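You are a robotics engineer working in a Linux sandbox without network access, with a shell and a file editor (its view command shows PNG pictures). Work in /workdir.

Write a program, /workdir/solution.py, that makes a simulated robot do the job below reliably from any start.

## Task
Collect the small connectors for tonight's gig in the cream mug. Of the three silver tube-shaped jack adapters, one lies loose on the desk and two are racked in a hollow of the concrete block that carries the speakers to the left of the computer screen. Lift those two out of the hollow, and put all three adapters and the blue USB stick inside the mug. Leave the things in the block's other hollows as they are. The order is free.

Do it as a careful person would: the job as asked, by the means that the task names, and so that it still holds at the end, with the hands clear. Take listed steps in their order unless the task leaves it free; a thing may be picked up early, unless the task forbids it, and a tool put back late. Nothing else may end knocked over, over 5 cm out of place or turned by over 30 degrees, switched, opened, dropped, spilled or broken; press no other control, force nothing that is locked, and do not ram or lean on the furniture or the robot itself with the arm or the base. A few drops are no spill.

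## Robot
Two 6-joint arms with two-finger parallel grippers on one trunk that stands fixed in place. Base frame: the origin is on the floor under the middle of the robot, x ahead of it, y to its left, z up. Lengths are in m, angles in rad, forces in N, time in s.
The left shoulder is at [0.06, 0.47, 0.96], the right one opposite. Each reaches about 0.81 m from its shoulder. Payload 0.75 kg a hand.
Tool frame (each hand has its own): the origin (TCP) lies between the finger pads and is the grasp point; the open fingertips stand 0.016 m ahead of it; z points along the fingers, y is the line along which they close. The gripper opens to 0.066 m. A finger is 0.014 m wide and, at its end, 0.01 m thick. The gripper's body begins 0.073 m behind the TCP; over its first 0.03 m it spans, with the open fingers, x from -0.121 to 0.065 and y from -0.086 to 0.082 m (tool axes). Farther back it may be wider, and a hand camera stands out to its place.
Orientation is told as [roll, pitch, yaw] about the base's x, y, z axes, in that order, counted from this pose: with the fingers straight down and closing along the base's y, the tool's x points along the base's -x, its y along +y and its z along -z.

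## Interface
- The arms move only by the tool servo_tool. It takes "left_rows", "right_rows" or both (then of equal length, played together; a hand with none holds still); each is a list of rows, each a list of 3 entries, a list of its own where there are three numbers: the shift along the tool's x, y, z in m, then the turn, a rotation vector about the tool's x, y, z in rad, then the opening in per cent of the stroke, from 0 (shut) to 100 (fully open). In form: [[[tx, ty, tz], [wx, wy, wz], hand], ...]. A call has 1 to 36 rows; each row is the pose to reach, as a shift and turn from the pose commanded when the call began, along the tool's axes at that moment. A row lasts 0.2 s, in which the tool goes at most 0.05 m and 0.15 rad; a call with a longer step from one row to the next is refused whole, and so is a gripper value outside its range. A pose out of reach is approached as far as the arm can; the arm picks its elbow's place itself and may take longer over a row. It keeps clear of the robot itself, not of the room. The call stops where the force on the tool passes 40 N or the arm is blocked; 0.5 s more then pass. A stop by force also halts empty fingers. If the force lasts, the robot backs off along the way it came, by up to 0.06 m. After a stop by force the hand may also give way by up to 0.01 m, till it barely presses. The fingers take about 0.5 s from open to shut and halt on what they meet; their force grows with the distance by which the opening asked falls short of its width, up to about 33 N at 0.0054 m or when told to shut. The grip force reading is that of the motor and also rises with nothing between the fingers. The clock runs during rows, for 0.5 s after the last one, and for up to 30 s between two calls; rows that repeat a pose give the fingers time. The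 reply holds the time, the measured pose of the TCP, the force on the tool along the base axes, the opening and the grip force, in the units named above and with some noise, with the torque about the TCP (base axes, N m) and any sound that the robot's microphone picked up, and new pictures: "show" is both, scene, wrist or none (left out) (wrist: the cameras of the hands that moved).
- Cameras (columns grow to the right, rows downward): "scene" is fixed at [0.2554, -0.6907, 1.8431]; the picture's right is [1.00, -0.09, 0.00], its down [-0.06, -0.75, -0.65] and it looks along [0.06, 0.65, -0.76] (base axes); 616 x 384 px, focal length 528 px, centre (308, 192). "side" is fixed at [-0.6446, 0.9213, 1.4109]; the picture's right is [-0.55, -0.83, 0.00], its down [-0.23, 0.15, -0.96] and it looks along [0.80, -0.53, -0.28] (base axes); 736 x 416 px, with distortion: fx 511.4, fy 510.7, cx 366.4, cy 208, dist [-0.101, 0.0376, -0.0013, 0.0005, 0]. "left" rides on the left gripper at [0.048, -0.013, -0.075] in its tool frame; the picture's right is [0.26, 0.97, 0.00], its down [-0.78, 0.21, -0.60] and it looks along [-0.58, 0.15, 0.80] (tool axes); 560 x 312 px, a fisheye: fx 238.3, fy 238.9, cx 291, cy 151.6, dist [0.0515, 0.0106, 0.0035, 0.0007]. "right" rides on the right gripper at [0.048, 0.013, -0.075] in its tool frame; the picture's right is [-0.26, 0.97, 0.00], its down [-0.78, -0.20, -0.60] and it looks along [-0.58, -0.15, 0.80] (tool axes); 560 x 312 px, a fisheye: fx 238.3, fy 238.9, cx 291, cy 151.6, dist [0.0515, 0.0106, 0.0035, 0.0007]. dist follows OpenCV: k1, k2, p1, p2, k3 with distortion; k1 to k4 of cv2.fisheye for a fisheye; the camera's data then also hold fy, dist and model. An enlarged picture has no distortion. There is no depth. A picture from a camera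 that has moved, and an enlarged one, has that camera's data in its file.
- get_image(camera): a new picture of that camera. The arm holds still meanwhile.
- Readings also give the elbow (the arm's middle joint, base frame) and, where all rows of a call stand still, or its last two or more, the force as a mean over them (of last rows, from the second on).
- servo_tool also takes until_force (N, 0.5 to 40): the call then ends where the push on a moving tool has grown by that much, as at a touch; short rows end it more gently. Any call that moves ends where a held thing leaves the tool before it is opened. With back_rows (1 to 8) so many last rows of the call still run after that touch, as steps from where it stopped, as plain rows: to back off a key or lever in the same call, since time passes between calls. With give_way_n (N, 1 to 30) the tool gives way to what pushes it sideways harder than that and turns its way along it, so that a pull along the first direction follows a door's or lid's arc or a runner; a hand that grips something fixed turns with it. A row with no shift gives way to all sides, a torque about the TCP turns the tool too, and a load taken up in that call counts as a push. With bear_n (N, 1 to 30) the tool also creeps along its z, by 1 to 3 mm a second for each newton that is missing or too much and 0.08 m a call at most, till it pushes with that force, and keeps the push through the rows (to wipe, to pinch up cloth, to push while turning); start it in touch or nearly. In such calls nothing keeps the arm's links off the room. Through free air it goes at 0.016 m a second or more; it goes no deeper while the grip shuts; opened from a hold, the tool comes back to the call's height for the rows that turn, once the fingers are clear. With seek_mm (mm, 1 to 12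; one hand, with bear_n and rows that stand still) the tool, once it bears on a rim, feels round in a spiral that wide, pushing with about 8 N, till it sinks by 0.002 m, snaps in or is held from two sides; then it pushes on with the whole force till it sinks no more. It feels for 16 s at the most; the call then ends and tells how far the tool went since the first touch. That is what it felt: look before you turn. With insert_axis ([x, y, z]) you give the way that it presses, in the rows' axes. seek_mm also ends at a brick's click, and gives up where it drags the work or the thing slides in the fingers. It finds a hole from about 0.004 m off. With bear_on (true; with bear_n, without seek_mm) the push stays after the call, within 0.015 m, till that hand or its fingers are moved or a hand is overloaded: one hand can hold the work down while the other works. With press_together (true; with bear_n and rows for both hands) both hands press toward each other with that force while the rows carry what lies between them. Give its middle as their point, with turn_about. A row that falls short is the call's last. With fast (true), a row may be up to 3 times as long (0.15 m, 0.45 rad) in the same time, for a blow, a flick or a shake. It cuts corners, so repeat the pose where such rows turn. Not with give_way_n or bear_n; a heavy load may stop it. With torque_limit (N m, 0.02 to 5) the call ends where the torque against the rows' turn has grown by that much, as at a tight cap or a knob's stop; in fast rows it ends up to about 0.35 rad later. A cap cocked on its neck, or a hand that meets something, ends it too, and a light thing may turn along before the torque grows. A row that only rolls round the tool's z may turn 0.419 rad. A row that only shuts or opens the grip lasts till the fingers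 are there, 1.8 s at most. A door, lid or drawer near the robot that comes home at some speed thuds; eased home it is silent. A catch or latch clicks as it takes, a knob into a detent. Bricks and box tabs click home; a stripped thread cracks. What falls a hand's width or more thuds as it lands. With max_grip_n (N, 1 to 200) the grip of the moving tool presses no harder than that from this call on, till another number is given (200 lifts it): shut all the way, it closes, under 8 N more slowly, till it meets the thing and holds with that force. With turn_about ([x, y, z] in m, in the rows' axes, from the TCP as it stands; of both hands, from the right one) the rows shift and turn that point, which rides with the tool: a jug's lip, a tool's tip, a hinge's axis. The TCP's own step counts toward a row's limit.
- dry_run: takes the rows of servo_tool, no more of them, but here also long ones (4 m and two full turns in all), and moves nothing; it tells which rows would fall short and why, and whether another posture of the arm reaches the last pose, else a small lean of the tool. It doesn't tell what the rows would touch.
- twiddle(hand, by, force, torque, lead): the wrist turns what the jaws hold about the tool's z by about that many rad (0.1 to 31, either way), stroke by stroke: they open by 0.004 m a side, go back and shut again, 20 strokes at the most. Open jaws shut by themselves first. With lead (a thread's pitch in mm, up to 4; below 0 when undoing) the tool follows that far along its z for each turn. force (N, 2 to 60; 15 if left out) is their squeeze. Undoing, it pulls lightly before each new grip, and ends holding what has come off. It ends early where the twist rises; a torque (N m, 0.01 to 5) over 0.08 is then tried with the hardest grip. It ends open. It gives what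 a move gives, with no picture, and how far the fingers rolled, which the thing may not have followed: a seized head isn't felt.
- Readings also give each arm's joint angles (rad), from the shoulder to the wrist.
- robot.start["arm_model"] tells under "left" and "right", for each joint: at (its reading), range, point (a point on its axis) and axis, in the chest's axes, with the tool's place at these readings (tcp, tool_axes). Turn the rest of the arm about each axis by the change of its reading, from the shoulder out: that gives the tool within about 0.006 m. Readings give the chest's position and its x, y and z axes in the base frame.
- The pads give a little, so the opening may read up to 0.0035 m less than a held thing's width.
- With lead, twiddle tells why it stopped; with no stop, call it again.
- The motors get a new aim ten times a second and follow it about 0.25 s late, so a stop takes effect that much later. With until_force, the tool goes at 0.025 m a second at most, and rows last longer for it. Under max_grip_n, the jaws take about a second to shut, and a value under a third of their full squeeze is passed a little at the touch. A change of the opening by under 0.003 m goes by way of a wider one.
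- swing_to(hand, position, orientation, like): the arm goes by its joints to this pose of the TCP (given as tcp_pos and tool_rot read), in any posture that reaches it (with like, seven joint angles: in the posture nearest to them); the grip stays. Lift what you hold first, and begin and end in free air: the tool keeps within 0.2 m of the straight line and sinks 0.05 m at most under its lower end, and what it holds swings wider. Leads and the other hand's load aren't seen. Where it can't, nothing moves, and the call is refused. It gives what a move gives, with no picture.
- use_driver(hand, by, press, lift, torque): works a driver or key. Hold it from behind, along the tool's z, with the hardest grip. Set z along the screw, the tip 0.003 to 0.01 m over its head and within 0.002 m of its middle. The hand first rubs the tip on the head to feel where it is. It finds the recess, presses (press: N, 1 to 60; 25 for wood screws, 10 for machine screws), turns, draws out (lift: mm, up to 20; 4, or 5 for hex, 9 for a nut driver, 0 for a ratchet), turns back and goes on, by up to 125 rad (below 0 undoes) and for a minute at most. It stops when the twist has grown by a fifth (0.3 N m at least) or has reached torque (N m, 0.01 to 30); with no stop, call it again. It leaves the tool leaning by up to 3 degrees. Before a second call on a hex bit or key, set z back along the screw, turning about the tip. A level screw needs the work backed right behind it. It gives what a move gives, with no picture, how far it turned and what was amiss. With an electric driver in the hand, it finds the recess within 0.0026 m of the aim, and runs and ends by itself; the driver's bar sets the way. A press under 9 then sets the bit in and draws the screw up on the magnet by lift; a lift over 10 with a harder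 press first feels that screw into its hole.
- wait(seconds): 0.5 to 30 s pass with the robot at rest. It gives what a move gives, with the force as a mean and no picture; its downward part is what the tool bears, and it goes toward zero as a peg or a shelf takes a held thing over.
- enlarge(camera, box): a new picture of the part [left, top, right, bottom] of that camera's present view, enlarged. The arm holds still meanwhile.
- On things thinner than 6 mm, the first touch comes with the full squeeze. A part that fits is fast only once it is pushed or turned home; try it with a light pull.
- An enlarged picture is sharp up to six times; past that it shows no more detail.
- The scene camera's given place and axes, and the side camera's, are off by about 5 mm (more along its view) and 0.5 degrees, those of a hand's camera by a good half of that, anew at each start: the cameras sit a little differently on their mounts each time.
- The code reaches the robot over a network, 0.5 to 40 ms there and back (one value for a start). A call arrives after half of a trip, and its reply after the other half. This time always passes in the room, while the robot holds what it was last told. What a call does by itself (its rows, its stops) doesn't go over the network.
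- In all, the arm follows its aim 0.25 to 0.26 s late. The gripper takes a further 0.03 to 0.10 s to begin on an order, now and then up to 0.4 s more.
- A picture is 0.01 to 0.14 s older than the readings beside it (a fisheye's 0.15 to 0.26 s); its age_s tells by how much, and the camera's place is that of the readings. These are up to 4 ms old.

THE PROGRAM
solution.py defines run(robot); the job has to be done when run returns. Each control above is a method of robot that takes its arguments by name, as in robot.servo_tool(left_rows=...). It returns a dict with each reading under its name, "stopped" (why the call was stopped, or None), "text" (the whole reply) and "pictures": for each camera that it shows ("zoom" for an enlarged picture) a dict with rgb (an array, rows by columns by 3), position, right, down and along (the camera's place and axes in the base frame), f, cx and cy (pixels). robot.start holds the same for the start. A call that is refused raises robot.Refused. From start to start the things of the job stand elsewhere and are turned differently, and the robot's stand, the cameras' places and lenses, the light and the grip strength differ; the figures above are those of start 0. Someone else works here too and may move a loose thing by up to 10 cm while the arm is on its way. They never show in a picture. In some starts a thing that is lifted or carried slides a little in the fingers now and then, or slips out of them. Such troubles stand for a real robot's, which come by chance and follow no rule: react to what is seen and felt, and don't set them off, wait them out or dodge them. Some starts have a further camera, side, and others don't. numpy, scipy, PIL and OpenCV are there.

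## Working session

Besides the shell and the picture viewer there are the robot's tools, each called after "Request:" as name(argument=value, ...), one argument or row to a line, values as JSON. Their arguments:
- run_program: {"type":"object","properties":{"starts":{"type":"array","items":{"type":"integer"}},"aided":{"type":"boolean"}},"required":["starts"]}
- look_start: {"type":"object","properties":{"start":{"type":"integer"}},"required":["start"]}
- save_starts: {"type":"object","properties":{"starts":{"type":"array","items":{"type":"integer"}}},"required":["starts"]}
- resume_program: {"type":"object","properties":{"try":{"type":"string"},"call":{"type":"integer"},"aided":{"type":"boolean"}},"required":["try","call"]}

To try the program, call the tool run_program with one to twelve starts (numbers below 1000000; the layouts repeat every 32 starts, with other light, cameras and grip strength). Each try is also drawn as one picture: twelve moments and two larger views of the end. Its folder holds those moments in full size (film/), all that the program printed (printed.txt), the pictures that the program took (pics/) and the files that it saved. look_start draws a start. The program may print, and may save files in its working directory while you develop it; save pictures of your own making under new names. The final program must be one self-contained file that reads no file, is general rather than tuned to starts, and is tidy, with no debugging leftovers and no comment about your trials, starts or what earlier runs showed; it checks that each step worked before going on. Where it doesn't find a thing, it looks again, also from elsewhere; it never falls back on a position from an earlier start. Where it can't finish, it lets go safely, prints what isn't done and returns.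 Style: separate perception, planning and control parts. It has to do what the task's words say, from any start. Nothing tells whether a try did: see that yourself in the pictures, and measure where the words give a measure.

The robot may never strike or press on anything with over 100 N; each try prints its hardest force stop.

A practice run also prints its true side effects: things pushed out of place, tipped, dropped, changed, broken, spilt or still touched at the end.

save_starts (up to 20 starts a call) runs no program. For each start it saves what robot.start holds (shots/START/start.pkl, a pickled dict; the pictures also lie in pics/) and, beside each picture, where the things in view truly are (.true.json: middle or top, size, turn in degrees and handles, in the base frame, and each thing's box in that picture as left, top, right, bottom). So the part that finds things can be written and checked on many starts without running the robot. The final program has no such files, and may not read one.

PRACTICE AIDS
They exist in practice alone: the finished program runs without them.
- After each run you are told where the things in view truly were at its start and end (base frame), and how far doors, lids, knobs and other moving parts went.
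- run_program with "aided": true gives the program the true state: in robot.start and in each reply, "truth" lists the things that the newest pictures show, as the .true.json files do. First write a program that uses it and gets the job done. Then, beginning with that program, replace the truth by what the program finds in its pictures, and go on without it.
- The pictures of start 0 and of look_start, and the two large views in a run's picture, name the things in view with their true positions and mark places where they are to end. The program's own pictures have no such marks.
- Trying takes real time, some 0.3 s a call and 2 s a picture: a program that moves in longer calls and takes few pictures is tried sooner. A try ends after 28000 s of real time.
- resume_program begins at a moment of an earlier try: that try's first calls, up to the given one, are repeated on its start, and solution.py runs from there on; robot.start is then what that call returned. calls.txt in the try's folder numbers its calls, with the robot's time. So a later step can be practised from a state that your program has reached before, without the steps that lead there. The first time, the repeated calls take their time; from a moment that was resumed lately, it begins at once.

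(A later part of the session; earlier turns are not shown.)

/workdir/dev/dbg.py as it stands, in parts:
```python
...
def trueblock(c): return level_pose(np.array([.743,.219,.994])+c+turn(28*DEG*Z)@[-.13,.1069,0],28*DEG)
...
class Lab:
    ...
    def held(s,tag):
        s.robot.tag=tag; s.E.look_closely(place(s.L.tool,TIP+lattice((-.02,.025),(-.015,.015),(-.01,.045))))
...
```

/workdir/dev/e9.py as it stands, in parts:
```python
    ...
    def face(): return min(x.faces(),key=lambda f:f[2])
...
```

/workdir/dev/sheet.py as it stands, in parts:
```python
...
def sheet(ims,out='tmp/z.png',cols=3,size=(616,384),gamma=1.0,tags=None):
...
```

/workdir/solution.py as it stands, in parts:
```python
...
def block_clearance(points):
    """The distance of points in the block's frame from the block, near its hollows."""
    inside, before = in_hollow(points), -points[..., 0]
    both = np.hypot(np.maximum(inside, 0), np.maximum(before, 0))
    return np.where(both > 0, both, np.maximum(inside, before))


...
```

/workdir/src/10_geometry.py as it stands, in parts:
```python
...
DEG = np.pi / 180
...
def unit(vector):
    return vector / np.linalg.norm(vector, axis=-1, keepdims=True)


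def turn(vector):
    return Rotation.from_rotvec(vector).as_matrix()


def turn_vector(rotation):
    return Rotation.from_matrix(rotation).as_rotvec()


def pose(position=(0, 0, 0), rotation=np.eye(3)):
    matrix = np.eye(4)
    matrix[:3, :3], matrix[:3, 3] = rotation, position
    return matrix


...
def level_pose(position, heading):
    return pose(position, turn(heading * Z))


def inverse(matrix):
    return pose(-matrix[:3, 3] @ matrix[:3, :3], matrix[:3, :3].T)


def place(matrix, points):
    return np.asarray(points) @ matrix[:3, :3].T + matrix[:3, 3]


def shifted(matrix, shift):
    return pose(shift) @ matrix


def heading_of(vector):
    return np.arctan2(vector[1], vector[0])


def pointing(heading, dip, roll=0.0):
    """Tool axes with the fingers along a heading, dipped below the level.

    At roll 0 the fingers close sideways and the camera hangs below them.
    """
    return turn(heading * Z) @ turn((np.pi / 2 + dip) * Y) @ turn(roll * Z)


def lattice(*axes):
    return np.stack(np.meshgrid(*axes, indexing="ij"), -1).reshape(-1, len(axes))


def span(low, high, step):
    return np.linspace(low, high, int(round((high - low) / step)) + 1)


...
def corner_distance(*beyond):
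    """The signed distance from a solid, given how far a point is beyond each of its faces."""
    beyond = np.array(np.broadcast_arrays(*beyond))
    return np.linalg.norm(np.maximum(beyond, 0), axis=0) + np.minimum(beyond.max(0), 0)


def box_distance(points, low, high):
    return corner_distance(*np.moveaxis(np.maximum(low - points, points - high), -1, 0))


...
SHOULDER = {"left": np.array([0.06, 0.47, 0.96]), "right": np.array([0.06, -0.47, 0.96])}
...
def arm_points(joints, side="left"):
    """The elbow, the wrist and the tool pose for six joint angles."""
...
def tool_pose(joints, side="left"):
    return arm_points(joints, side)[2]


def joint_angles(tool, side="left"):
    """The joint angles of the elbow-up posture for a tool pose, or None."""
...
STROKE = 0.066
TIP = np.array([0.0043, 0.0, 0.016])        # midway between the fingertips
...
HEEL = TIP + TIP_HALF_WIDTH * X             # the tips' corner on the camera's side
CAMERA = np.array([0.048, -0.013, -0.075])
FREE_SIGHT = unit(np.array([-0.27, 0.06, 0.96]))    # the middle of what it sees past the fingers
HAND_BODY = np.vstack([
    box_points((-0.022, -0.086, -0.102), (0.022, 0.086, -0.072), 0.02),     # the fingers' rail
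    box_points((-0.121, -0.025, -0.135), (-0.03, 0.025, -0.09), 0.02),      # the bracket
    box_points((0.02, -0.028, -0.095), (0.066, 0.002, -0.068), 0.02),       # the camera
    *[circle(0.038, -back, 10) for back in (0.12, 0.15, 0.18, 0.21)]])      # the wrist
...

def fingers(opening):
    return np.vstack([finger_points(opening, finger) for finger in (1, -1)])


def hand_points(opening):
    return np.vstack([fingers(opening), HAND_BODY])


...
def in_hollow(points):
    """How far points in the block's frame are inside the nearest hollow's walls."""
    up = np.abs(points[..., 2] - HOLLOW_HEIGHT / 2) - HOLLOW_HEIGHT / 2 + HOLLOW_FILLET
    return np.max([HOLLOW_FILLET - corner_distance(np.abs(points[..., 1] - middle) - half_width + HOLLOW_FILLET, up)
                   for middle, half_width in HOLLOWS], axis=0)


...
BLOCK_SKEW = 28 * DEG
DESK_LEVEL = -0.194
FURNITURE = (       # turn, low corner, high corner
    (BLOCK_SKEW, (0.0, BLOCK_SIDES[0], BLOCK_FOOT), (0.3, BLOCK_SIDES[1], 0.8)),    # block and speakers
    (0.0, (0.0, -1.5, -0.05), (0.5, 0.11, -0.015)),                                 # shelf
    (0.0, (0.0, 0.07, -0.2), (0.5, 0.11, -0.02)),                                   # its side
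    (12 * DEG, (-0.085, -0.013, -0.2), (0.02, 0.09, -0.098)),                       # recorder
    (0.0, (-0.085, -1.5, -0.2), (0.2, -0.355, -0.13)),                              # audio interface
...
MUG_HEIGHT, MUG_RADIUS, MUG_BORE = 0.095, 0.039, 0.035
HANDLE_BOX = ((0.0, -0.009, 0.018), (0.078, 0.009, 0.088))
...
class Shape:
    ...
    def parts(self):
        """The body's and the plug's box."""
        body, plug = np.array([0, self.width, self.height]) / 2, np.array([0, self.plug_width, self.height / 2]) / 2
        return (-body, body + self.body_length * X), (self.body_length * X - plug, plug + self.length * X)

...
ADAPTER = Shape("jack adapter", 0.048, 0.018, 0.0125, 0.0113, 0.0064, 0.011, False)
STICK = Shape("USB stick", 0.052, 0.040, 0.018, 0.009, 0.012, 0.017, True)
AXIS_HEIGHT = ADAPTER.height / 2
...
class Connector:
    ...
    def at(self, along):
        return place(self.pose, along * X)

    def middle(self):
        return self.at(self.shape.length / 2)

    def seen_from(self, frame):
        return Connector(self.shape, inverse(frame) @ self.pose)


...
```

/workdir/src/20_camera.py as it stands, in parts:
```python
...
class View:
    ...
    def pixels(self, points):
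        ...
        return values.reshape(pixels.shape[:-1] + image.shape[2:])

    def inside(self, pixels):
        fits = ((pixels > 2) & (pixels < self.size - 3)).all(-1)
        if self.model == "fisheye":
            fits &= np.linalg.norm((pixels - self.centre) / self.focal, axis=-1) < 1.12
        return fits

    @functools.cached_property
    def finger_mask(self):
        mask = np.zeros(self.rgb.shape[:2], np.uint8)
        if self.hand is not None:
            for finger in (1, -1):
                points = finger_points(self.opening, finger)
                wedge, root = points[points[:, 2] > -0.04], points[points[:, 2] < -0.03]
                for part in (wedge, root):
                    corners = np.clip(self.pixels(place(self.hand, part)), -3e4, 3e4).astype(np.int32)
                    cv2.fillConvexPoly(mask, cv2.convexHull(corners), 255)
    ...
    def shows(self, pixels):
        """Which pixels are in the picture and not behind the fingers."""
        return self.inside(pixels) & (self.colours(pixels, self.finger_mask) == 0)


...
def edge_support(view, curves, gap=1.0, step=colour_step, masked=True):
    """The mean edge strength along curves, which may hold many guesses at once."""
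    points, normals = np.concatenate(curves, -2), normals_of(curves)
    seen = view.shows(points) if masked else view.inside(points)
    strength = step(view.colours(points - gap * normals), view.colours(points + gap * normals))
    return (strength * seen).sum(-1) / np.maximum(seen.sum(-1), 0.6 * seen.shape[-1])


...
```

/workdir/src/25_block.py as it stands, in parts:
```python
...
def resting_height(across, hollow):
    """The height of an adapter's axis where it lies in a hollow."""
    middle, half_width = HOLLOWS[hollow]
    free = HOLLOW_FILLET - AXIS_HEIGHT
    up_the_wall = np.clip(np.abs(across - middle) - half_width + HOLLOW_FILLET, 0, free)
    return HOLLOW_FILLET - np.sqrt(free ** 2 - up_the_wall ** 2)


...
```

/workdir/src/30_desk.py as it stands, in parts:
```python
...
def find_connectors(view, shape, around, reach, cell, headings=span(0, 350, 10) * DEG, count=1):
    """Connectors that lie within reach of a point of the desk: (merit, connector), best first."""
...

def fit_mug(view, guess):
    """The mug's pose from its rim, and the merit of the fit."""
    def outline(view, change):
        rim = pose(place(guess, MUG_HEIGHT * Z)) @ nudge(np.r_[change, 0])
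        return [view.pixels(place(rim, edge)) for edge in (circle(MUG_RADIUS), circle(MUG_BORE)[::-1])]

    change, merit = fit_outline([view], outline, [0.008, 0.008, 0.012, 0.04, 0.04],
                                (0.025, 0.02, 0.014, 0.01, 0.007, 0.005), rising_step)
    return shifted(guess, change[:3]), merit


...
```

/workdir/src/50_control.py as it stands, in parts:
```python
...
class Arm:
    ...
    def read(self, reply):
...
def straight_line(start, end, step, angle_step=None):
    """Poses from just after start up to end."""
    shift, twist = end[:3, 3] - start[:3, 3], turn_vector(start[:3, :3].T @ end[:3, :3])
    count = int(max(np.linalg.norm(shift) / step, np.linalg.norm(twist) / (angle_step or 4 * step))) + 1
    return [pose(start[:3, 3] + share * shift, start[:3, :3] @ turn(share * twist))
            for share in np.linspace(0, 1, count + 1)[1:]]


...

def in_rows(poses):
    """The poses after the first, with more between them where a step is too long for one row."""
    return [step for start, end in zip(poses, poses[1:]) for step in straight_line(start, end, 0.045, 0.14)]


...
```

View /workdir/tmp/z.png

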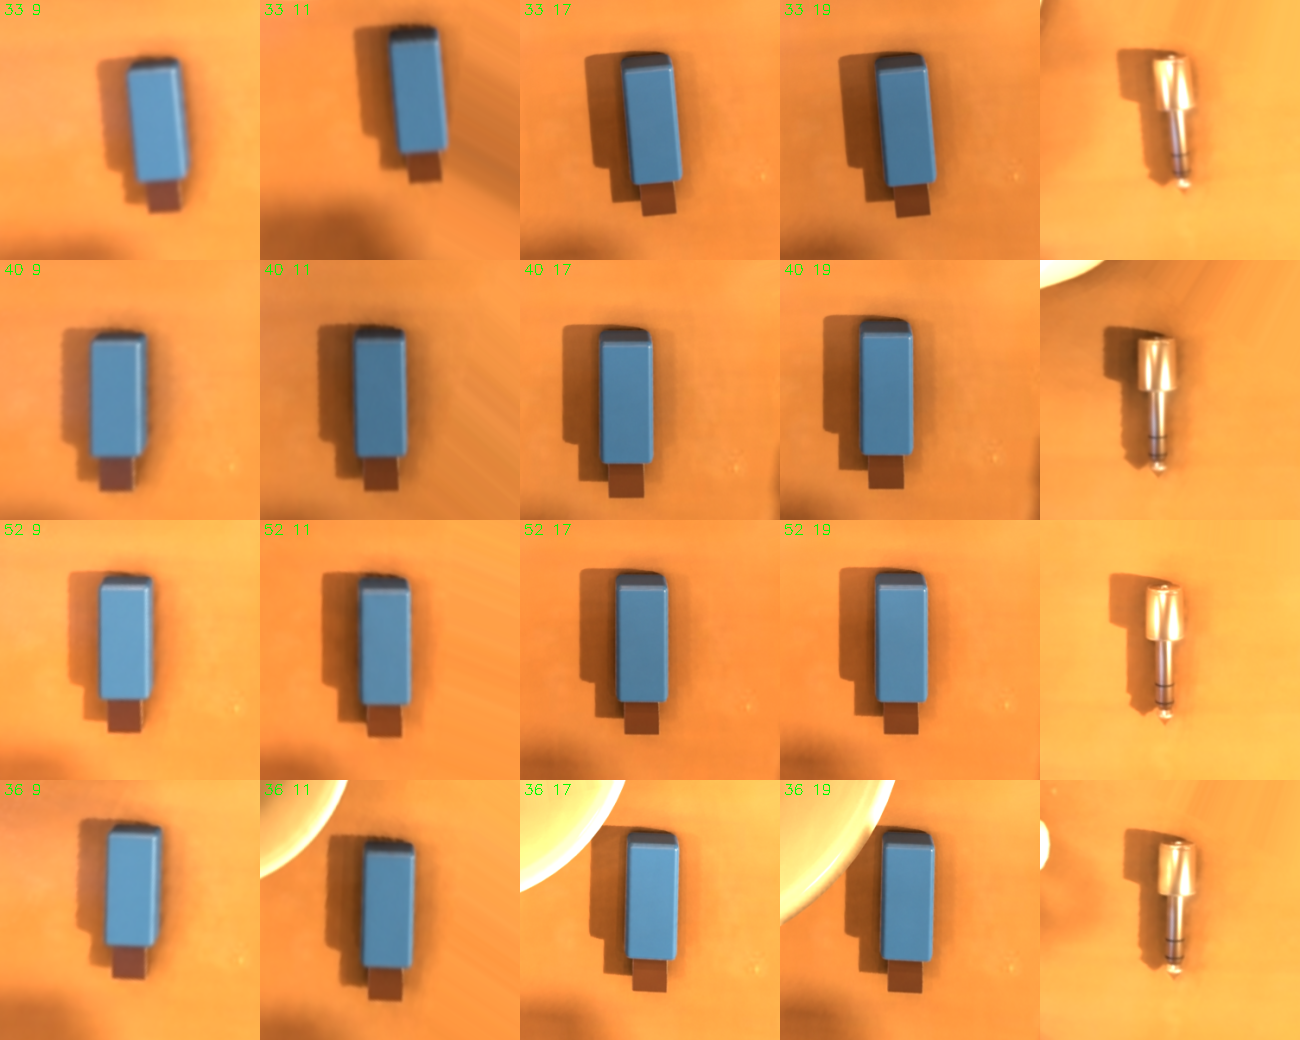

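```bash
cd /workdir; python3 - <<'E'
s=open('src/30_desk.py').read()
j=s.index('def fit_mug')
s=s[:j]+'''def with_plug(view, stick):
    """The stick, turned end for end if the outline of its plug shows better that way."""
    _, (low, high) = stick.shape.parts()
    corners = [(low[0] + 0.003, low[1], high[2]), (high[0], low[1], high[2]), high, (low[0] + 0.003, high[1], high[2])]
    sides = [np.linspace(*ends, 8)[1:-1] for ends in zip(corners, corners[1:])]
    shifts = lattice(span(-0.005, 0.005, 0.0005), span(-0.003, 0.003, 0.0005), [0])
    gap = max(1.0, 0.0006 * view.focal[0] / np.linalg.norm(stick.middle() - view.camera[:3, 3]))

    def support(option):
        curves = [view.pixels(place(option.pose, side + shifts[:, None])) for side in sides]
        return np.prod([edge_support(view, [curve], gap) for curve in curves], 0).max()

    return max(stick, Connector(stick.shape, stick.pose @ level_pose(low[0] * X, np.pi)), key=support)


'''+s[j:]
open('src/30_desk.py','w').write(s)
E
cat > tmp/b.py <<'E'
exec(open('/workdir/dev/load.py').read())
for r in ('011_start33','011_start40','011_start52','011_start36'):
    d,V=load(r); c=d['offset']; out=[]
    for i,v in enumerate(V):
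        if i<8 or v.hand is None: continue
        p=c+[.496,.07,.8]
        if not v.shows(v.pixels(p[None]))[0]: continue
        m,k=find_connectors(v,STICK,p,.04,.0015 if not v.zoom else .001)[0]
        k=with_plug(v,k); out.append('%d%s:%.0f'%(i,'z' if v.zoom else 'w',heading_of(k.pose[:3,0])/DEG))
    print(r,*out)
E
python3 tmp/b.py
cat > src/40_planning.py <<'E'


# =============================================================================
# Planning
# =============================================================================

class Setback(Exception):
    """A step did not work, but may when it is tried again."""


class Room:
    """The workplace as last seen: the block with the furniture round it, the desk and the mug."""

    def __init__(self, block):
        self.block, self.mug = block, None

    @property
    def frame(self):
        return level_pose(self.block[:3, 3], heading_of(self.block[:3, 0]) - BLOCK_SKEW)

    @property
    def desk(self):
        return self.block[2, 3] + DESK_LEVEL

    def spot(self, ahead, left):
        return place(self.frame, (ahead, left, DESK_LEVEL))

    def from_furniture(self, points, pieces=FURNITURE):
        local = place(inverse(self.frame), points)
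        return np.min([box_distance(local @ turn(skew * Z), *corners) for skew, *corners in pieces], axis=0)

    def from_mug(self, points):
        if self.mug is None:
            return np.ones(points.shape[:-1])
        local = place(inverse(self.mug), points)
        body = corner_distance(np.linalg.norm(local[..., :2], axis=-1) - MUG_RADIUS, local[..., 2] - MUG_HEIGHT)
        return np.minimum(body, box_distance(local, *HANDLE_BOX))

    def near_clearance(self, points):
        """The gap to the mug, or to the furniture, whose place is known less well."""
        return min(self.from_mug(points).min(), self.from_furniture(points).min() - 0.012)

    def travel_clearance(self, points):
        """The gap to the furniture and to a mug that may stand anywhere on the desk."""
        return min(points[:, 2].min() - self.desk - MUG_HEIGHT, self.from_furniture(points).min())

    def in_sight(self, camera, points):
        lines = np.linspace(points, camera, 30)
        return min(self.from_mug(lines).min(), self.from_furniture(lines).min()) > 0

    def on_desk(self, points):
        local = place(inverse(self.frame), points)
        return (local[:, 0] > DESK_CORNER[0]).all() and (local[:, 1] < DESK_CORNER[1]).all()


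# --- reach and routes --------------------------------------------------------

EASY_LOW = np.array([-2.8, -1.6, 0.68, -2.75, 0.2, -2.75])      # joint angles that leave room for corrections
EASY_HIGH = np.array([2.8, 1.15, 2.9, 2.75, 2.05, 2.75])
LINK = 0.04 * np.vstack([np.eye(3), -np.eye(3)])
DETOURS = ((0, 0), (0.1, 0), (0.2, 0), (0.2, 0.2), (0.35, 0.1), (0.35, 0.35), (0.5, 0.3))   # shoulder up, elbow in


def within_reach(tool):
    joints = joint_angles(tool)
    return joints is not None and (joints > EASY_LOW).all() and (joints < EASY_HIGH).all()


def arm_cloud(joints, hand):
    """Points of the forearm and of a hand, given in its tool frame."""
    elbow, wrist, tool = arm_points(joints)
    return np.vstack([place(tool, hand), (np.linspace(wrist, elbow, 6)[:, None] + LINK).reshape(-1, 3)])


def cloud_at(tool, hand):
    return arm_cloud(joint_angles(tool), hand)


def backed(tool, distance):
    return tool @ pose(-distance * Z)


def lowest(tool, points):
    return place(tool, points)[:, 2].min()


def backed_up_to(tool, hand, level):
    """The pose drawn back along the fingers until all of the hand is above a level."""
    return backed(tool, max(level - lowest(tool, hand), 0) / -tool[2, 2])


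def joint_line(start, end):
    """Joint angles from start to end, close enough for one row each."""
    count = int(np.abs(end - start) @ [0.5, 0.4, 0.35, 0.2, 0.2, 0.15] / 0.05) + 3
    return np.linspace(start, end, count + 1)


def plan_route(room, start, goal, hand):
    """Joint angles from start to goal, with as small a detour as keeps the arm clear."""
    line = joint_line(start, goal)
    arch = np.sin(np.linspace(0, np.pi, len(line)))
    routes = []
    for up, inward in DETOURS:
        route = line + np.outer(arch, [0, -up, inward, 0, 0, 0])
        gaps = np.array([room.travel_clearance(arm_cloud(joints, hand)) for joints in route])
        spare = (gaps - np.linspace(*np.minimum(gaps[[0, -1]], 0.035), len(line))).min()
        if spare > -0.004:
            return route
        routes.append((spare, route))
    spare, route = max(routes, key=lambda pair: pair[0])
    if spare < -0.02:
        raise Setback("there is no free route")
    return route


def plan_view(room, spot, side=0.0):
    """A hand pose from which the camera looks steeply down on a spot; side turns it round the spot."""
    hand, towards = hand_points(STROKE), heading_of(spot - SHOULDER["left"]) + side
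    options = lattice(span(-75, 75, 15) * DEG, span(30, 100, 10) * DEG, (0.24, 0.3))
    for swing, dip, distance in sorted(options, key=lambda o: 0.5 * abs(o[0]) + abs(o[1] - 90 * DEG) + o[2]):
        axes = pointing(towards + swing, dip)
        tool = pose(spot - distance * axes @ FREE_SIGHT, axes) @ pose(-CAMERA)
        if (within_reach(tool) and room.travel_clearance(cloud_at(tool, hand)) > 0.03
                and room.from_furniture(np.linspace(place(tool, CAMERA), spot, 20)[:-3]).min() > 0):
            return tool
    return None


# --- on the desk -------------------------------------------------------------

TRAVEL_HEIGHT = MUG_HEIGHT + 0.03


@dataclasses.dataclass
class Grasp:
    """The hand's pose in the frame of a connector, or of the block, and how far it is open."""
    tool: np.ndarray
    opening: float


def plan_desk_grasp(room, connector):
    """The grasp, approached along the fingers, with the best view among those that have room."""
    shape = connector.shape
    desk = connector.pose[2, 3] - shape.height / 2
    options = []
    for back, skew, dip, play in lattice((0, np.pi), span(-30, 30, 15) * DEG, span(40, 130, 10) * DEG, (0.02, 0.01)):
        axes, opening = pointing(back + skew, dip), shape.width + play + 0.02 * abs(skew)
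        tool = pose(shape.grip_at * X, axes) @ pose(-TIP)
        tool = backed(tool, (-shape.height / 2 - lowest(tool, fingers(opening))) / -axes[2, 2])
        slant = np.arccos(-unit(axes @ (TIP - CAMERA))[2]) + abs(dip - 90 * DEG) / 2
        options.append((slant + 1.5 * abs(skew) + 40 * (0.02 - play), Grasp(tool, opening)))
    best, best_cost = None, np.inf
    for cost, grasp in sorted(options, key=lambda pair: pair[0]):
        if cost > best_cost:
            break
        tool, hand = connector.pose @ grasp.tool, hand_points(grasp.opening)
        way = straight_line(backed_up_to(tool, hand, desk + TRAVEL_HEIGHT), tool, 0.02, first=True)
        if lowest(tool, HAND_BODY) > desk + 0.008 and all(map(within_reach, way)):
            gap = min(room.near_clearance(cloud_at(step, hand)) for step in way)
            cost += 150 * max(0.014 - gap, 0)
            if gap > 0.001 and cost < best_cost:
                best, best_cost = grasp, cost
    if best is None:
        raise Setback(f"the hand has no room at the {shape.name}")
    return best


def as_held(connector, hand):
    """The connector in the tool frame, once the fingers have centred and squared it."""
    local = connector.seen_from(hand)
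    along, grip = unit(local.pose[:3, 0] * [1, 0, 1]), local.at(connector.shape.grip_at) * [1, 0, 1]
    across = np.sign(local.pose[1, 1]) * Y
    axes = np.column_stack([along, across, np.cross(along, across)])
    return Connector(connector.shape, pose(grip - connector.shape.grip_at * along, axes))


# --- in the mug --------------------------------------------------------------

RELEASE_PLAY = 0.005
MUG_ROOM = MUG_BORE - 0.006     # the radius within which hand and connector may go down
MUG_KEEP_FREE = 0.035           # the height that the connectors in the mug may take up


def plan_release(room, held, opening, start):
    """The hand's pose, as a shift from the mug's foot, that takes the held connector deepest in."""
    hand = np.vstack([hand_points(opening + RELEASE_PLAY), held.points()])
    centres = lattice(*[span(-0.03, 0.03, 0.002)] * 2)
    towards, options = heading_of(room.mug[:3, 3] - SHOULDER["left"]), []
    for dip in span(40, 130, 10) * DEG:
        axes = pointing(0, dip)
        points, load = hand @ axes.T, held.points() @ axes.T
        outside = np.linalg.norm(points[:, :2] - centres[:, None], axis=-1) > MUG_ROOM
        rims = np.minimum(np.where(outside, points[:, 2], 1).min(1) - 0.004, load[:, 2].min() + MUG_HEIGHT - MUG_KEEP_FREE)
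        best = np.argmax(rims - 0.05 * np.linalg.norm(centres - load[:, :2].mean(0), axis=1))
        depth = rims[best] - load[:, 2].mean()
        if depth > 0.004:
            entry = pose(-np.r_[centres[best], rims[best] - MUG_HEIGHT], axes)
            options += [(depth, level_pose((0, 0, 0), towards + swing) @ entry) for swing in span(-180, 165, 15) * DEG]
    best, best_cost = None, np.inf
    for depth, entry in options:
        way = release_way(room.mug, entry, hand)
        if all(map(within_reach, way)):
            gap = min(room.from_furniture(cloud_at(step, hand)).min() for step in way)
            cost = -40 * depth + 0.2 * np.abs(joint_angles(way[0]) - start).sum() + 100 * max(0.03 - gap, 0)
            if gap > 0.012 and cost < best_cost:
                best, best_cost = entry, cost
    if best is None:
        raise Setback("the hand cannot get into the mug")
    return best


def release_way(mug, entry, hand):
    """The poses on the way into the mug: in view of it, just over its rim, and inside."""
    inside, rim = shifted(entry, mug[:3, 3]), mug[2, 3] + MUG_HEIGHT
    over = shifted(inside, (rim + 0.012 - lowest(inside, hand)) * Z)
    return backed_up_to(over, hand, rim + 0.05), over, inside


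# --- in the hollow (poses in the block's frame) ------------------------------

def block_clearance(points):
    """The distance of points in the block's frame from the block, near its hollows."""
    inside, before = in_hollow(points), -points[..., 0]
    both = np.hypot(np.maximum(inside, 0), np.maximum(before, 0))
    return np.where(both > 0, both, np.maximum(inside, before))


def hand_at(spot, dip, yaw=0.0, point=HEEL):
    """The pose that brings a point of the hand, its heel unless told otherwise, to a spot."""
    return pose(spot, pointing(yaw, dip)) @ pose(-point)


def best_slant(room, spots, spot_costs, point, opening, dips, best_dip):
    """Choose a spot for a point of the hand, and a dip and yaw that leave the fingers room.

    Gives the pose, the fingers' gap to the block, and the cost.
    """
    hand, best = np.vstack([fingers(opening), HAND_BODY[::3]]) - point, (None, -1, np.inf)
    for dip, yaw in lattice(dips, span(-14, 14, 2) * DEG):
        if within_reach(room.block @ hand_at(spots[0], dip, yaw, point)):
            gaps = block_clearance(spots[:, None] + hand @ pointing(yaw, dip).T).min(1)
            costs = spot_costs + 1000 * np.maximum(0.0015 - gaps, 0) + 1.5 * abs(yaw) + abs(dip - best_dip)
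            if costs.min() < best[2]:
                best = hand_at(spots[costs.argmin()], dip, yaw, point), gaps[costs.argmin()], costs.min()
    return best


def plan_barrel_grasp(room, face, least_bite):
    """The grasp for the barrel with this face, or None if the fingers cannot get so far."""
    shifts = lattice(span(0.009, least_bite, -0.003), (0, -0.0015, 0.0015), (0.0015, 0.003, 0.0045))
    costs = np.abs(shifts - shifts[0]) @ [150, 200, 200]
    spots = np.r_[face[:2], resting_height(face[1], 0) - AXIS_HEIGHT] + shifts
    options = []
    for opening, extra in ((0.021, 0), (0.018, 0.3), (0.016, 0.9)):
        tool, gap, cost = best_slant(room, spots, costs + extra, HEEL, opening, span(0, 28, 3.5) * DEG, 22 * DEG)
        if gap > -0.0005:
            options.append((cost, Grasp(tool, opening)))
    return min(options, key=lambda pair: pair[0], default=(0, None))[1]


HOOK_OVERHANG = 0.006       # how far the adapter that is to be the hook is laid over the edge
HOOK_BITE = 0.0085
HOOK_OVER, HOOK_DOWN = 0.0115, 0.005    # the height of the hook's tip above the other adapter's axis


def plan_hook_grasp(room, face):
    """The grasp from below that makes the adapter at the edge point downwards from the fingers."""
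    opening = 0.02
    for dip in span(-19, -11, 2) * DEG:
        tool = hand_at((face[0] + HOOK_BITE, face[1], 0.001), dip)
        if within_reach(room.block @ tool):
            cloud = cloud_at(room.block @ tool, hand_points(opening))
            if min(room.from_mug(cloud).min(), room.from_furniture(cloud, FURNITURE[1:]).min()) > 0.004:
                return Grasp(tool, opening)
    raise Setback("the hand has no room below the hollow")


def plan_hook_stroke(room, held, opening, face, aside, lower):
    """The poses over a deep barrel, down behind its shoulder, and drawn to the front."""
    tip = held.at(ADAPTER.length - 0.002)
    behind = span(0.012, 0, -0.002)
    spots = np.r_[face[:2], resting_height(face[1], 0)] + [ADAPTER.body_length, aside, 0] + np.outer(behind, X)
    costs, dips = 250 * (behind[0] - behind), span(-10, 6, 1) * DEG
    over, gap, _ = best_slant(room, spots + HOOK_OVER * Z, costs, tip, opening, dips, 0)
    if gap < -0.0015:
        raise Setback("an adapter lies too deep in the hollow")
    spot = place(over, tip) + (HOOK_DOWN - HOOK_OVER - lower) * Z
    down, _, _ = best_slant(room, spot[None], 0, tip, opening, dips, 0)
    return over, down, shifted(down, (0.042 - spot[0], 0, -0.001))
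E
python3 - <<'E'
s=open('/workdir/src/10_geometry.py').read()
s=s.replace('''def lattice(*axes):''','''def straight_line(start, end, step, angle_step=None, first=False):
    """Poses from just after start, or with first from start itself, up to end."""
    shift, twist = end[:3, 3] - start[:3, 3], turn_vector(start[:3, :3].T @ end[:3, :3])
    count = int(max(np.linalg.norm(shift) / step, np.linalg.norm(twist) / (angle_step or 4 * step))) + 1
    return [pose(start[:3, 3] + share * shift, start[:3, :3] @ turn(share * twist))
            for share in np.linspace(0, 1, count + 1)[0 if first else 1:]]


def lattice(*axes):''')
s=s.replace('''DESK_LEVEL = -0.194
''','''DESK_LEVEL = -0.194
DESK_CORNER = (-0.283, 0.098)       # its front left one
''')
s=s.replace('''def fingers(opening):''','''@functools.cache
def fingers(opening):''')
open('/workdir/src/10_geometry.py','w').write(s)
E
cat > tmp/c.py <<'E'
exec(open('/workdir/dev/load.py').read())
def layout(n):
    T={}
    for f in glob.glob(f'/workdir/shots/{n}/pics/*.true.json'):
        for t in json.load(open(f))['things']: T.setdefault(t['name'],[]).append(t)
    c=None
    for t in T.get('usb stick',[]): c=(np.array(t['centre'])-[.496,.07,.804]).round(2)
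    for t in T.get('jack adapter',[]):
        if t['yaw']==-58: c=(np.array(t['centre'])-[.592,.283,1]).round(2)
    return c,T.get('mug',[None])[0]
if __name__=='__main__':
  for n in (0,1,8): print(layout(n))
E
python3 tmp/c.py
```

```text
011_start33 8w:10 9z:0 10w:10 11z:10 12w:-0 16w:0 17z:0 18w:0 19z:10 20w:10
011_start40 8w:0 9z:0 10w:0 11z:0 12w:180 16w:0 17z:-0 18w:0 19z:0 20w:180
011_start52 8w:0 9z:0 10w:0 11z:0 12w:180 16w:0 17z:0 18w:0 19z:0 20w:0
011_start36 8w:0 9z:0 10w:0 11z:0 12w:170 16w:0 17z:0 18w:0 19z:0 20w:0
(array([0., 0., 0.]), {'name': 'mug', 'centre': [0.379, -0.068, 0.847], 'size': [0.116, 0.078, 0.095], 'yaw': -79.0, 'tilt': 0, 'foot_top_z': [0.8, 0.895], 'handles': [[0.39, -0.12, 0.855]], 'box': [439, 242, 470, 281]})
(array([0.1, 0. , 0. ]), {'name': 'mug', 'centre': [0.464, 0.033, 0.847], 'size': [0.116, 0.078, 0.095], 'yaw': -85.0, 'tilt': 0, 'foot_top_z': [0.8, 0.895], 'handles': [[0.469, -0.02, 0.855]], 'box': [432, 235, 471, 287]})
(array([ 0.  , -0.05,  0.  ]), {'name': 'mug', 'centre': [0.343, 0.056, 0.847], 'size': [0.116, 0.078, 0.095], 'yaw': 88.0, 'tilt': 0, 'foot_top_z': [0.8, 0.895], 'handles': [[0.345, 0.109, 0.855]], 'box': [422, 281, 471, 335]})
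```

```bash
cd /workdir; python3 - <<'E'
s=open('src/50_control.py').read()
i=s.index('def straight_line'); j=s.index('def in_rows')
s=s[:i]+s[j:]
open('src/50_control.py','w').write(s)
E
cat > tmp/d.py <<'E'
exec(open('/workdir/tmp/c.py').read().split("if __name__")[0])
def hd(T):
    z=T[:3,2]; x=T[:3,0]; y=T[:3,1]; h=heading_of(np.cross(y,Z)); f=np.array([np.cos(h),np.sin(h),0])
    return 'h%4.0f d%3.0f'%(h/DEG,np.arctan2(-z[2],z@f)/DEG)
def scene(n):
    c,m=layout(n); R=Room(trueblock(c)); a=m['yaw']*DEG
    R.mug=level_pose(np.r_[np.array(m['centre'][:2])-.019*np.array([np.cos(a),np.sin(a)]),.8],a); return c,R
if __name__=='__main__':
  for n in map(int,sys.argv[1:]):
    c,R=scene(n); out=[]; t=time.time()
    for sh,p in ((ADAPTER,[.424-.024,.13,.8057]),(STICK,[.496-.026,.07,.8045])):
        k=Connector(sh,pose(c+p))
        try:
            g=plan_desk_grasp(R,k); T=k.pose@g.tool; hand=hand_points(g.opening); S=backed_up_to(T,hand,.925)
            gap=min(R.near_clearance(cloud_at(s,hand)) for s in straight_line(S,T,.02,first=True))
            held=as_held(k,T); e=plan_release(R,held,sh.width,joint_angles(S)); hand=np.vstack([hand,held.points()]); w=release_way(R.mug,e,hand)
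            r=plan_route(R,joint_angles(S),joint_angles(w[0]),hand); tips=np.array([place(tool_pose(j),TIP) for j in r])
            out.append('%s o%2.0f gap%3.0f > %s z%2.0f n%2d x%3.0f|'%(hd(T),g.opening*1e3,gap*1e3,hd(e),place(e,held.middle())[2]*1e3,len(r),(tips[:,0].min()-.295-c[0])*1e3))
        except Setback as s: out.append(str(s))
    try:
        f=np.array([.003,.019,.006]); g=plan_barrel_grasp(R,f,.006); held=as_held(Connector(ADAPTER,pose(f)),g.tool)
        e=plan_release(R,held,.012,joint_angles(R.block@hand_at([-.1,0,.02],.3)))
        out.append('%s > %s z%2.0f'%(hd(g.tool),hd(e),place(e,held.middle())[2]*1e3))
        out.append(hd(plan_hook_grasp(R,[-.006,0,.006]).tool))
    except Setback as s: out.append(str(s))
    v=plan_view(R,R.spot(-.15,-.19))
    print(n,*out,'v',hd(v) if v is not None else None,'%.0fs'%(time.time()-t))
E
python3 tmp/d.py $(seq 0 31)
```

```text
0 h 180 d110 o32 gap 54 > h -74 d 60 z63 n17 x 72| h 180 d110 o38 gap 21 > h -89 d 70 z66 n16 x 80| h   2 d 24 > h  91 d110 z59 h   0 d-19 v h -48 d 90 3s
1 the hand has no room at the jack adapter the hand has no room at the USB stick h   2 d 24 > h 104 d110 z59 h   0 d-19 v h -41 d 80 3s
2 h-150 d 80 o43 gap 14 > h-124 d 70 z66 n 9 x 64| h 165 d100 o43 gap  2 > h-154 d 80 z67 n12 x 64| h   2 d 24 > h 101 d110 z59 h   0 d-19 v h -41 d 90 5s
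3 h 180 d110 o32 gap 72 > h -84 d 50 z69 n19 x 72| h 165 d120 o43 gap 19 > h -69 d 50 z72 n16 x 96| h   2 d 24 > h -39 d 60 z74 h   0 d-19 v h -44 d 80 2s
4 h 150 d120 o43 gap  2 > h -79 d 70 z58 n27 x 55| the hand has no room at the USB stick h   2 d 24 > h 101 d110 z59 h   0 d-19 v h -44 d 80 5s
5 h 180 d110 o32 gap 73 > h -71 d 60 z63 n21 x 72| h 180 d110 o38 gap 42 > h -86 d 60 z72 n16 x118| h   2 d 24 > h  94 d120 z62 h   0 d-19 v h -44 d 90 2s
6 h 180 d110 o32 gap 24 > h -64 d 50 z69 n17 x 72| h 165 d120 o43 gap  8 > h -64 d 50 z72 n16 x100| h   2 d 24 > h -19 d 50 z84 h   0 d-19 v h -41 d 80 2s
7 h 180 d110 o32 gap 52 > h -74 d 60 z63 n20 x 43| h 180 d110 o38 gap 36 > h -89 d 60 z72 n13 x 44| h   2 d 24 > h  91 d120 z62 h   0 d-19 v h -44 d 80 2s
8 h-165 d 80 o38 gap 17 > h-177 d 70 z66 n 7 x 48| h  15 d 60 o43 gap 14 > h  18 d100 z64 n11 x 43| h   2 d 24 > h  48 d 80 z56 h   0 d-19 v h -51 d 80 4s
9 h 165 d110 o38 gap 15 > h -59 d 60 z63 n18 x 73| the hand has no room at the USB stick h   2 d 24 > h 106 d120 z62 h   0 d-19 v h -37 d 80 3s
10 h-165 d 80 o38 gap 17 > h-111 d 70 z66 n12 x 74| h 165 d110 o43 gap  4 > h -96 d 70 z66 n13 x 74| h   2 d 24 > h  99 d110 z59 h   0 d-19 v h -44 d 80 3s
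11 h 180 d110 o32 gap 18 > h -88 d 70 z60 n19 x 72| h 180 d100 o38 gap  2 > h-118 d 70 z68 n10 x 74| h   2 d 24 > h  77 d110 z59 h   0 d-19 v h -48 d 90 3s
12 h 180 d110 o32 gap 48 > h -68 d 60 z63 n17 x 44| h 180 d120 o38 gap 27 > h -68 d 60 z68 n13 x 43| h   2 d 24 > h  97 d120 z62 h   0 d-19 v h -41 d 80 2s
13 h 180 d110 o32 gap 31 > h -65 d 60 z63 n20 x 72| the hand has no room at the USB stick h   2 d 24 > h -20 d 60 z74 h   0 d-19 v h -44 d 80 2s
14 h 180 d110 o32 gap 35 > h -69 d 60 z63 n16 x 72| h 180 d110 o38 gap 17 > h -69 d 70 z66 n14 x 76| h   2 d 24 > h  96 d120 z62 h   0 d-19 v h -44 d 80 3s
15 h   0 d 90 o32 gap 20 > h  51 d100 z67 n12 x 40| h 165 d110 o43 gap 18 > h-114 d 70 z66 n12 x 44| h   2 d 24 > h  81 d110 z59 h   0 d-19 v h -44 d 80 3s
16 h 150 d120 o43 gap  9 > h  95 d 80 z58 n23 x 55| h-150 d 90 o48 gap 11 > h-160 d 70 z70 n 8 x 91| h   2 d 24 > h 140 d110 z59 the hand has no room below the hollow v h  -7 d 90 6s
17 h-150 d 80 o43 gap 12 > h-141 d 70 z66 n 7 x 51| the hand has no room at the USB stick h   2 d 24 > h  84 d110 z59 h   0 d-19 v h -44 d 80 4s
18 h 180 d110 o32 gap 15 > h -83 d 60 z63 n17 x 72| h 180 d110 o38 gap 17 > h -83 d 70 z66 n15 x 73| h   2 d 24 > h  97 d110 z59 h   0 d-19 v h -41 d 90 2s
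19 h 180 d100 o32 gap 21 > h -86 d 70 z62 n14 x 35| h 180 d110 o38 gap  9 > h-101 d 70 z66 n11 x 35| h   2 d 24 > h  94 d110 z59 h   0 d-19 v h -44 d 80 3s
20 h 165 d120 o38 gap 29 > h -39 d 60 z61 n28 x 48| the hand has no room at the USB stick h   2 d 24 > h  -9 d 60 z74 h   0 d-19 v h -31 d 80 2s
21 h 180 d110 o32 gap 73 > h -87 d 50 z69 n21 x 72| h 180 d110 o38 gap 27 > h -87 d 50 z76 n15 x126| h   2 d 24 > h -42 d 60 z74 h   0 d-19 v h -48 d 90 2s
22 h 180 d110 o32 gap 33 > h -61 d 60 z63 n17 x 72| h-165 d110 o43 gap  1 > h -46 d 70 z66 n13 x 92| h   2 d 24 > h 104 d120 z62 h   0 d-19 v h -37 d 80 3s
23 h 180 d110 o32 gap 16 > h -67 d 60 z63 n20 x 72| h -30 d 60 o48 gap  8 > h  98 d120 z73 n22 x112| h   2 d 24 > h -22 d 60 z74 h   0 d-19 v h -44 d 80 2s
24 h 180 d110 o32 gap 64 > h -63 d 60 z63 n19 x 60| h 180 d110 o38 gap 41 > h -78 d 60 z72 n13 x 59| h   2 d 24 > h -33 d 60 z74 h   0 d-19 v h -51 d 80 2s
25 h 180 d110 o32 gap 44 > h -82 d 40 z83 n17 x 67| h 180 d120 o38 gap 24 > h -82 d 40 z85 n14 x 80| h   2 d 24 > h -37 d 50 z84 h   0 d-19 v h -41 d 80 2s
26 h 165 d120 o38 gap 19 > h -84 d 70 z58 n25 x 48| the hand has no room at the USB stick h   2 d 24 > h  81 d110 z59 h   0 d-19 v h -48 d 90 3s
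27 h 180 d110 o32 gap 20 > h -65 d 60 z63 n19 x 72| h 180 d100 o38 gap 17 > h -65 d 70 z68 n14 x107| h   2 d 24 > h 100 d120 z62 h   0 d-19 v h -41 d 90 2s
28 h 180 d110 o32 gap 71 > h -85 d 50 z69 n18 x 72| h 165 d120 o43 gap 18 > h -70 d 50 z72 n16 x 90| h   2 d 24 > h -25 d 60 z74 h   0 d-19 v h -44 d 80 2s
29 h 165 d110 o38 gap 15 > h -84 d 70 z60 n20 x 57| the hand has no room at the USB stick h   2 d 24 > h  96 d110 z59 h   0 d-19 v h -44 d 80 2s
30 h   0 d 90 o32 gap 14 > h  63 d100 z67 n17 x 77| h 180 d100 o38 gap 12 > h-117 d 70 z68 n10 x 80| h   2 d 24 > h  78 d110 z59 h   0 d-19 v h -48 d 90 2s
31 h 180 d110 o32 gap 73 > h -83 d 70 z60 n23 x 57| h 180 d110 o38 gap 58 > h -83 d 70 z66 n17 x 56| h   2 d 24 > h  97 d110 z59 h   0 d-19 v h -36 d 90 2s
```

```bash
cd /workdir; cat > tmp/e.py <<'E'
exec(open('/workdir/tmp/d.py').read().split("if __name__=='__main__':\n  for")[0])
ims=[];tags=[]
for n in (1,4,9,13,17,20,26,29,2,11,22,16):
    c,R=scene(n); xs=span(.2,.7,.0015)[::-1]; ys=span(-.1,.4,.0015)[::-1]
    im=np.full((len(xs),len(ys),3),255,np.uint8)
    def P(z): return (lattice(xs,ys,[z])+c).reshape(len(xs),-1,3)
    im[R.from_furniture(P(.96))<0]=(200,200,160); im[R.from_furniture(P(1.0))<0]=(150,150,150); im[R.from_furniture(P(.82))<0]=(60,60,60); im[R.from_mug(P(.85))<0]=(230,180,80)
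    for sh,p in ((ADAPTER,[.424-.024,.13,.8057]),(STICK,[.496-.026,.07,.8045])):
        for b in sh.parts(): im[box_distance(P(p[2])-c-p,*b)<0]=(0,0,255)
    im[P(.8)[...,0]-c[0]<.295]//=2
    im[abs(np.linalg.norm(P(.98)-SHOULDER['left'],axis=-1)-.587)<.001]=(255,0,0)
    ims.append(im); tags.append(f'{n} {c[:2]}')
sheet(ims,cols=4,size=(340,340),tags=tags)
E
python3 tmp/e.py
```

```text
(no output)
```

View /workdir/tmp/z.png

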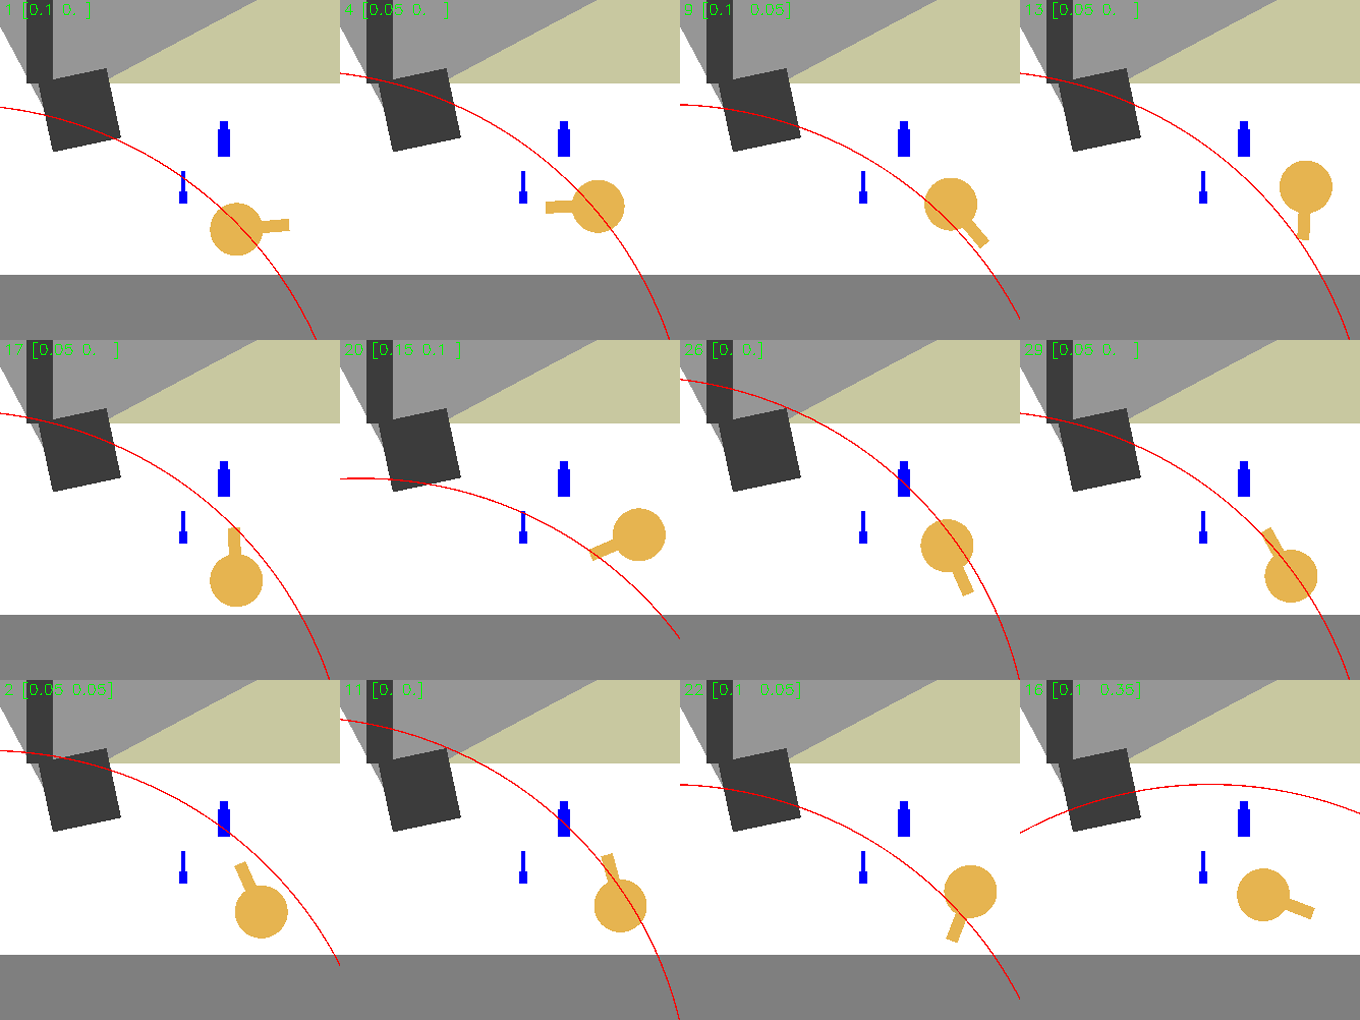

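```bash
cd /workdir; sed -i 's/box_points((-0.022, -0.086, -0.102), (0.022, 0.086, -0.072), 0.02),     # the/box_points((-0.022, -0.077, -0.102), (0.022, 0.077, -0.072), 0.02),     # the/' src/10_geometry.py; cat > tmp/e.py <<'E'
exec(open('/workdir/tmp/d.py').read().split("if __name__=='__main__':\n  for")[0])
for n in map(int,sys.argv[1:]):
    c,R=scene(n)
    for sh,p in ((ADAPTER,[.424-.024,.13,.8057]),(STICK,[.496-.026,.07,.8045])):
        k=Connector(sh,pose(c+p)); res=[]
        for back,skew,dip,lean in lattice((0,180),span(-45,45,15),span(40,140,10),(-20,-10,0,10,20)):
            axes=turn(lean*DEG*X)@pointing((back+skew)*DEG,dip*DEG); op=sh.width/np.cos(skew*DEG)+.012*abs(np.tan(skew*DEG))+.012; op=round(op,3)
            tool=pose(sh.grip_at*X,axes)@pose(-TIP); tool=backed(tool,(-sh.height/2-lowest(tool,fingers(op)))/-axes[2,2]); T=k.pose@tool
            if lowest(T,HAND_BODY)<.808 or not within_reach(T): continue
            hand=hand_points(op); way=straight_line(backed_up_to(T,hand,.925),T,.03,first=True)
            if not all(map(within_reach,way)): continue
            res.append((min(R.near_clearance(cloud_at(s,hand)) for s in way)*1e3,back,skew,dip,lean))
        res=np.array(res); out=[]
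        for S,Ln in ((0,0),(15,0),(30,0),(45,0),(0,10),(15,10),(30,10),(15,20),(30,20)):
            r=res[(abs(res[:,2])<=S)&(abs(res[:,4])<=Ln)]; out.append('%d/%d:%3.0f'%(S,Ln,r[:,0].max() if len(r) else -99))
        r=res[(abs(res[:,2])<=30)&(abs(res[:,4])<=10)]
        print(n,sh.name[:3],*out,r[r[:,0].argmax()].round())
E
python3 tmp/e.py 1 4 9 13 17 20 26 29 2 11 22 16 10 23
```

```text
1 jac 0/0:-10 15/0: -4 30/0: -4 45/0: 22 0/10:  7 15/10: 11 30/10: 19 15/20: 22 30/20: 31 [ 19. 180.  30.  80. -10.]
1 USB 0/0:-22 15/0:-14 30/0: -6 45/0: -6 0/10: -6 15/10: -2 30/10: -2 15/20:  1 30/20:  1 [ -2. 180. -15. 110. -10.]
4 jac 0/0: -3 15/0:  4 30/0: 11 45/0: 15 0/10:  8 15/10: 11 30/10: 11 15/20: 19 30/20: 19 [ 11.   0. -30.  40.   0.]
4 USB 0/0:-12 15/0:-10 30/0:-10 45/0:-10 0/10:  4 15/10:  4 30/10:  4 15/20: 19 30/20: 25 [  4. 180.   0. 100. -10.]
9 jac 0/0: 25 15/0: 48 30/0: 48 45/0: 54 0/10: 38 15/10: 48 30/10: 61 15/20: 48 30/20: 65 [ 61.   0. -30.  40.  10.]
9 USB 0/0: -3 15/0: -3 30/0: -3 45/0: 11 0/10:  8 15/10:  8 30/10:  8 15/20: 20 30/20: 20 [  8. 180.   0. 100. -10.]
13 jac 0/0: 58 15/0: 76 30/0: 76 45/0: 76 0/10: 71 15/10: 84 30/10: 84 15/20: 84 30/20: 84 [ 84.   0. -15.  50. -10.]
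13 USB 0/0:-17 15/0: -9 30/0:  4 45/0: 25 0/10:  3 15/10:  9 30/10: 16 15/20: 25 30/20: 25 [ 16.   0. -30.  60. -10.]
17 jac 0/0:  0 15/0:  4 30/0: 12 45/0: 17 0/10: 15 15/10: 19 30/10: 19 15/20: 25 30/20: 30 [ 19. 180.  30.  80. -10.]
17 USB 0/0: -8 15/0: -7 30/0: -6 45/0: -3 0/10: -8 15/10:  4 30/10:  4 15/20: 17 30/20: 23 [  4. 180. -15. 100. -10.]
20 jac 0/0: 28 15/0: 50 30/0: 50 45/0: 54 0/10: 43 15/10: 50 30/10: 65 15/20: 71 30/20: 71 [ 65.   0. -30.  50. -10.]
20 USB 0/0: -2 15/0:  3 30/0:  3 45/0: 17 0/10: 12 15/10: 12 30/10: 12 15/20: 24 30/20: 24 [ 12.   0. -30.  60. -10.]
26 jac 0/0: 19 15/0: 42 30/0: 63 45/0: 63 0/10: 32 15/10: 46 30/10: 63 15/20: 47 30/20: 63 [ 63.   0. -30.  40.   0.]
26 USB 0/0: -1 15/0: -1 30/0: -1 45/0: -1 0/10: 17 15/10: 19 30/10: 20 15/20: 19 30/20: 25 [ 20. 180.  30.  90. -10.]
29 jac 0/0: 13 15/0: 29 30/0: 50 45/0: 50 0/10: 29 15/10: 41 30/10: 50 15/20: 44 30/20: 50 [ 50.   0. -30.  40.   0.]
29 USB 0/0:  2 15/0:  2 30/0:  2 45/0:  2 0/10: 20 15/10: 20 30/10: 20 15/20: 26 30/20: 26 [ 20. 180.   0. 100. -10.]
2 jac 0/0:  4 15/0: 16 30/0: 19 45/0: 42 0/10: 20 15/10: 27 30/10: 31 15/20: 44 30/20: 65 [ 31.   0. -30.  70. -10.]
2 USB 0/0: -8 15/0: -2 30/0: -2 45/0: -0 0/10: 17 15/10: 19 30/10: 20 15/20: 19 30/20: 25 [ 20. 180.  30.  90. -10.]
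11 jac 0/0: 34 15/0: 45 30/0: 68 45/0: 68 0/10: 42 15/10: 56 30/10: 68 15/20: 57 30/20: 68 [ 68.   0. -30.  40.   0.]
11 USB 0/0:  5 15/0:  5 30/0: 15 45/0: 19 0/10: 17 15/10: 19 30/10: 24 15/20: 24 30/20: 25 [ 24. 180.  30.  90. -10.]
22 jac 0/0: 44 15/0: 64 30/0: 64 45/0: 64 0/10: 59 15/10: 71 30/10: 71 15/20: 71 30/20: 71 [ 71. 180. -15. 120. -10.]
22 USB 0/0:  6 15/0:  6 30/0: 18 45/0: 26 0/10: 29 15/10: 29 30/10: 29 15/20: 39 30/20: 39 [ 29. 180.   0. 100. -10.]
16 jac 0/0: -4 15/0:  8 30/0: 26 45/0: 32 0/10:  7 15/10: 10 30/10: 31 15/20: 30 30/20: 40 [ 31.   0. -30.  50. -10.]
16 USB 0/0:-21 15/0: -8 30/0: 11 45/0: 11 0/10:-19 15/10:  4 30/10: 16 15/20: 12 30/20: 16 [ 16. 180.  30.  90. -10.]
10 jac 0/0: -3 15/0: 18 30/0: 33 45/0: 33 0/10: 18 15/10: 19 30/10: 33 15/20: 33 30/20: 39 [ 33.   0. -30.  40.   0.]
10 USB 0/0:-10 15/0:  5 30/0:  5 45/0:  5 0/10: -3 15/10: 20 30/10: 20 15/20: 20 30/20: 25 [ 20. 180. -15. 100. -10.]
23 jac 0/0: 30 15/0: 45 30/0: 69 45/0: 69 0/10: 41 15/10: 54 30/10: 69 15/20: 55 30/20: 69 [ 69.   0. -30.  40.   0.]
23 USB 0/0: -2 15/0:  9 30/0: 19 45/0: 26 0/10: 21 15/10: 24 30/10: 24 15/20: 33 30/20: 33 [ 24. 180. -15. 100. -10.]
```

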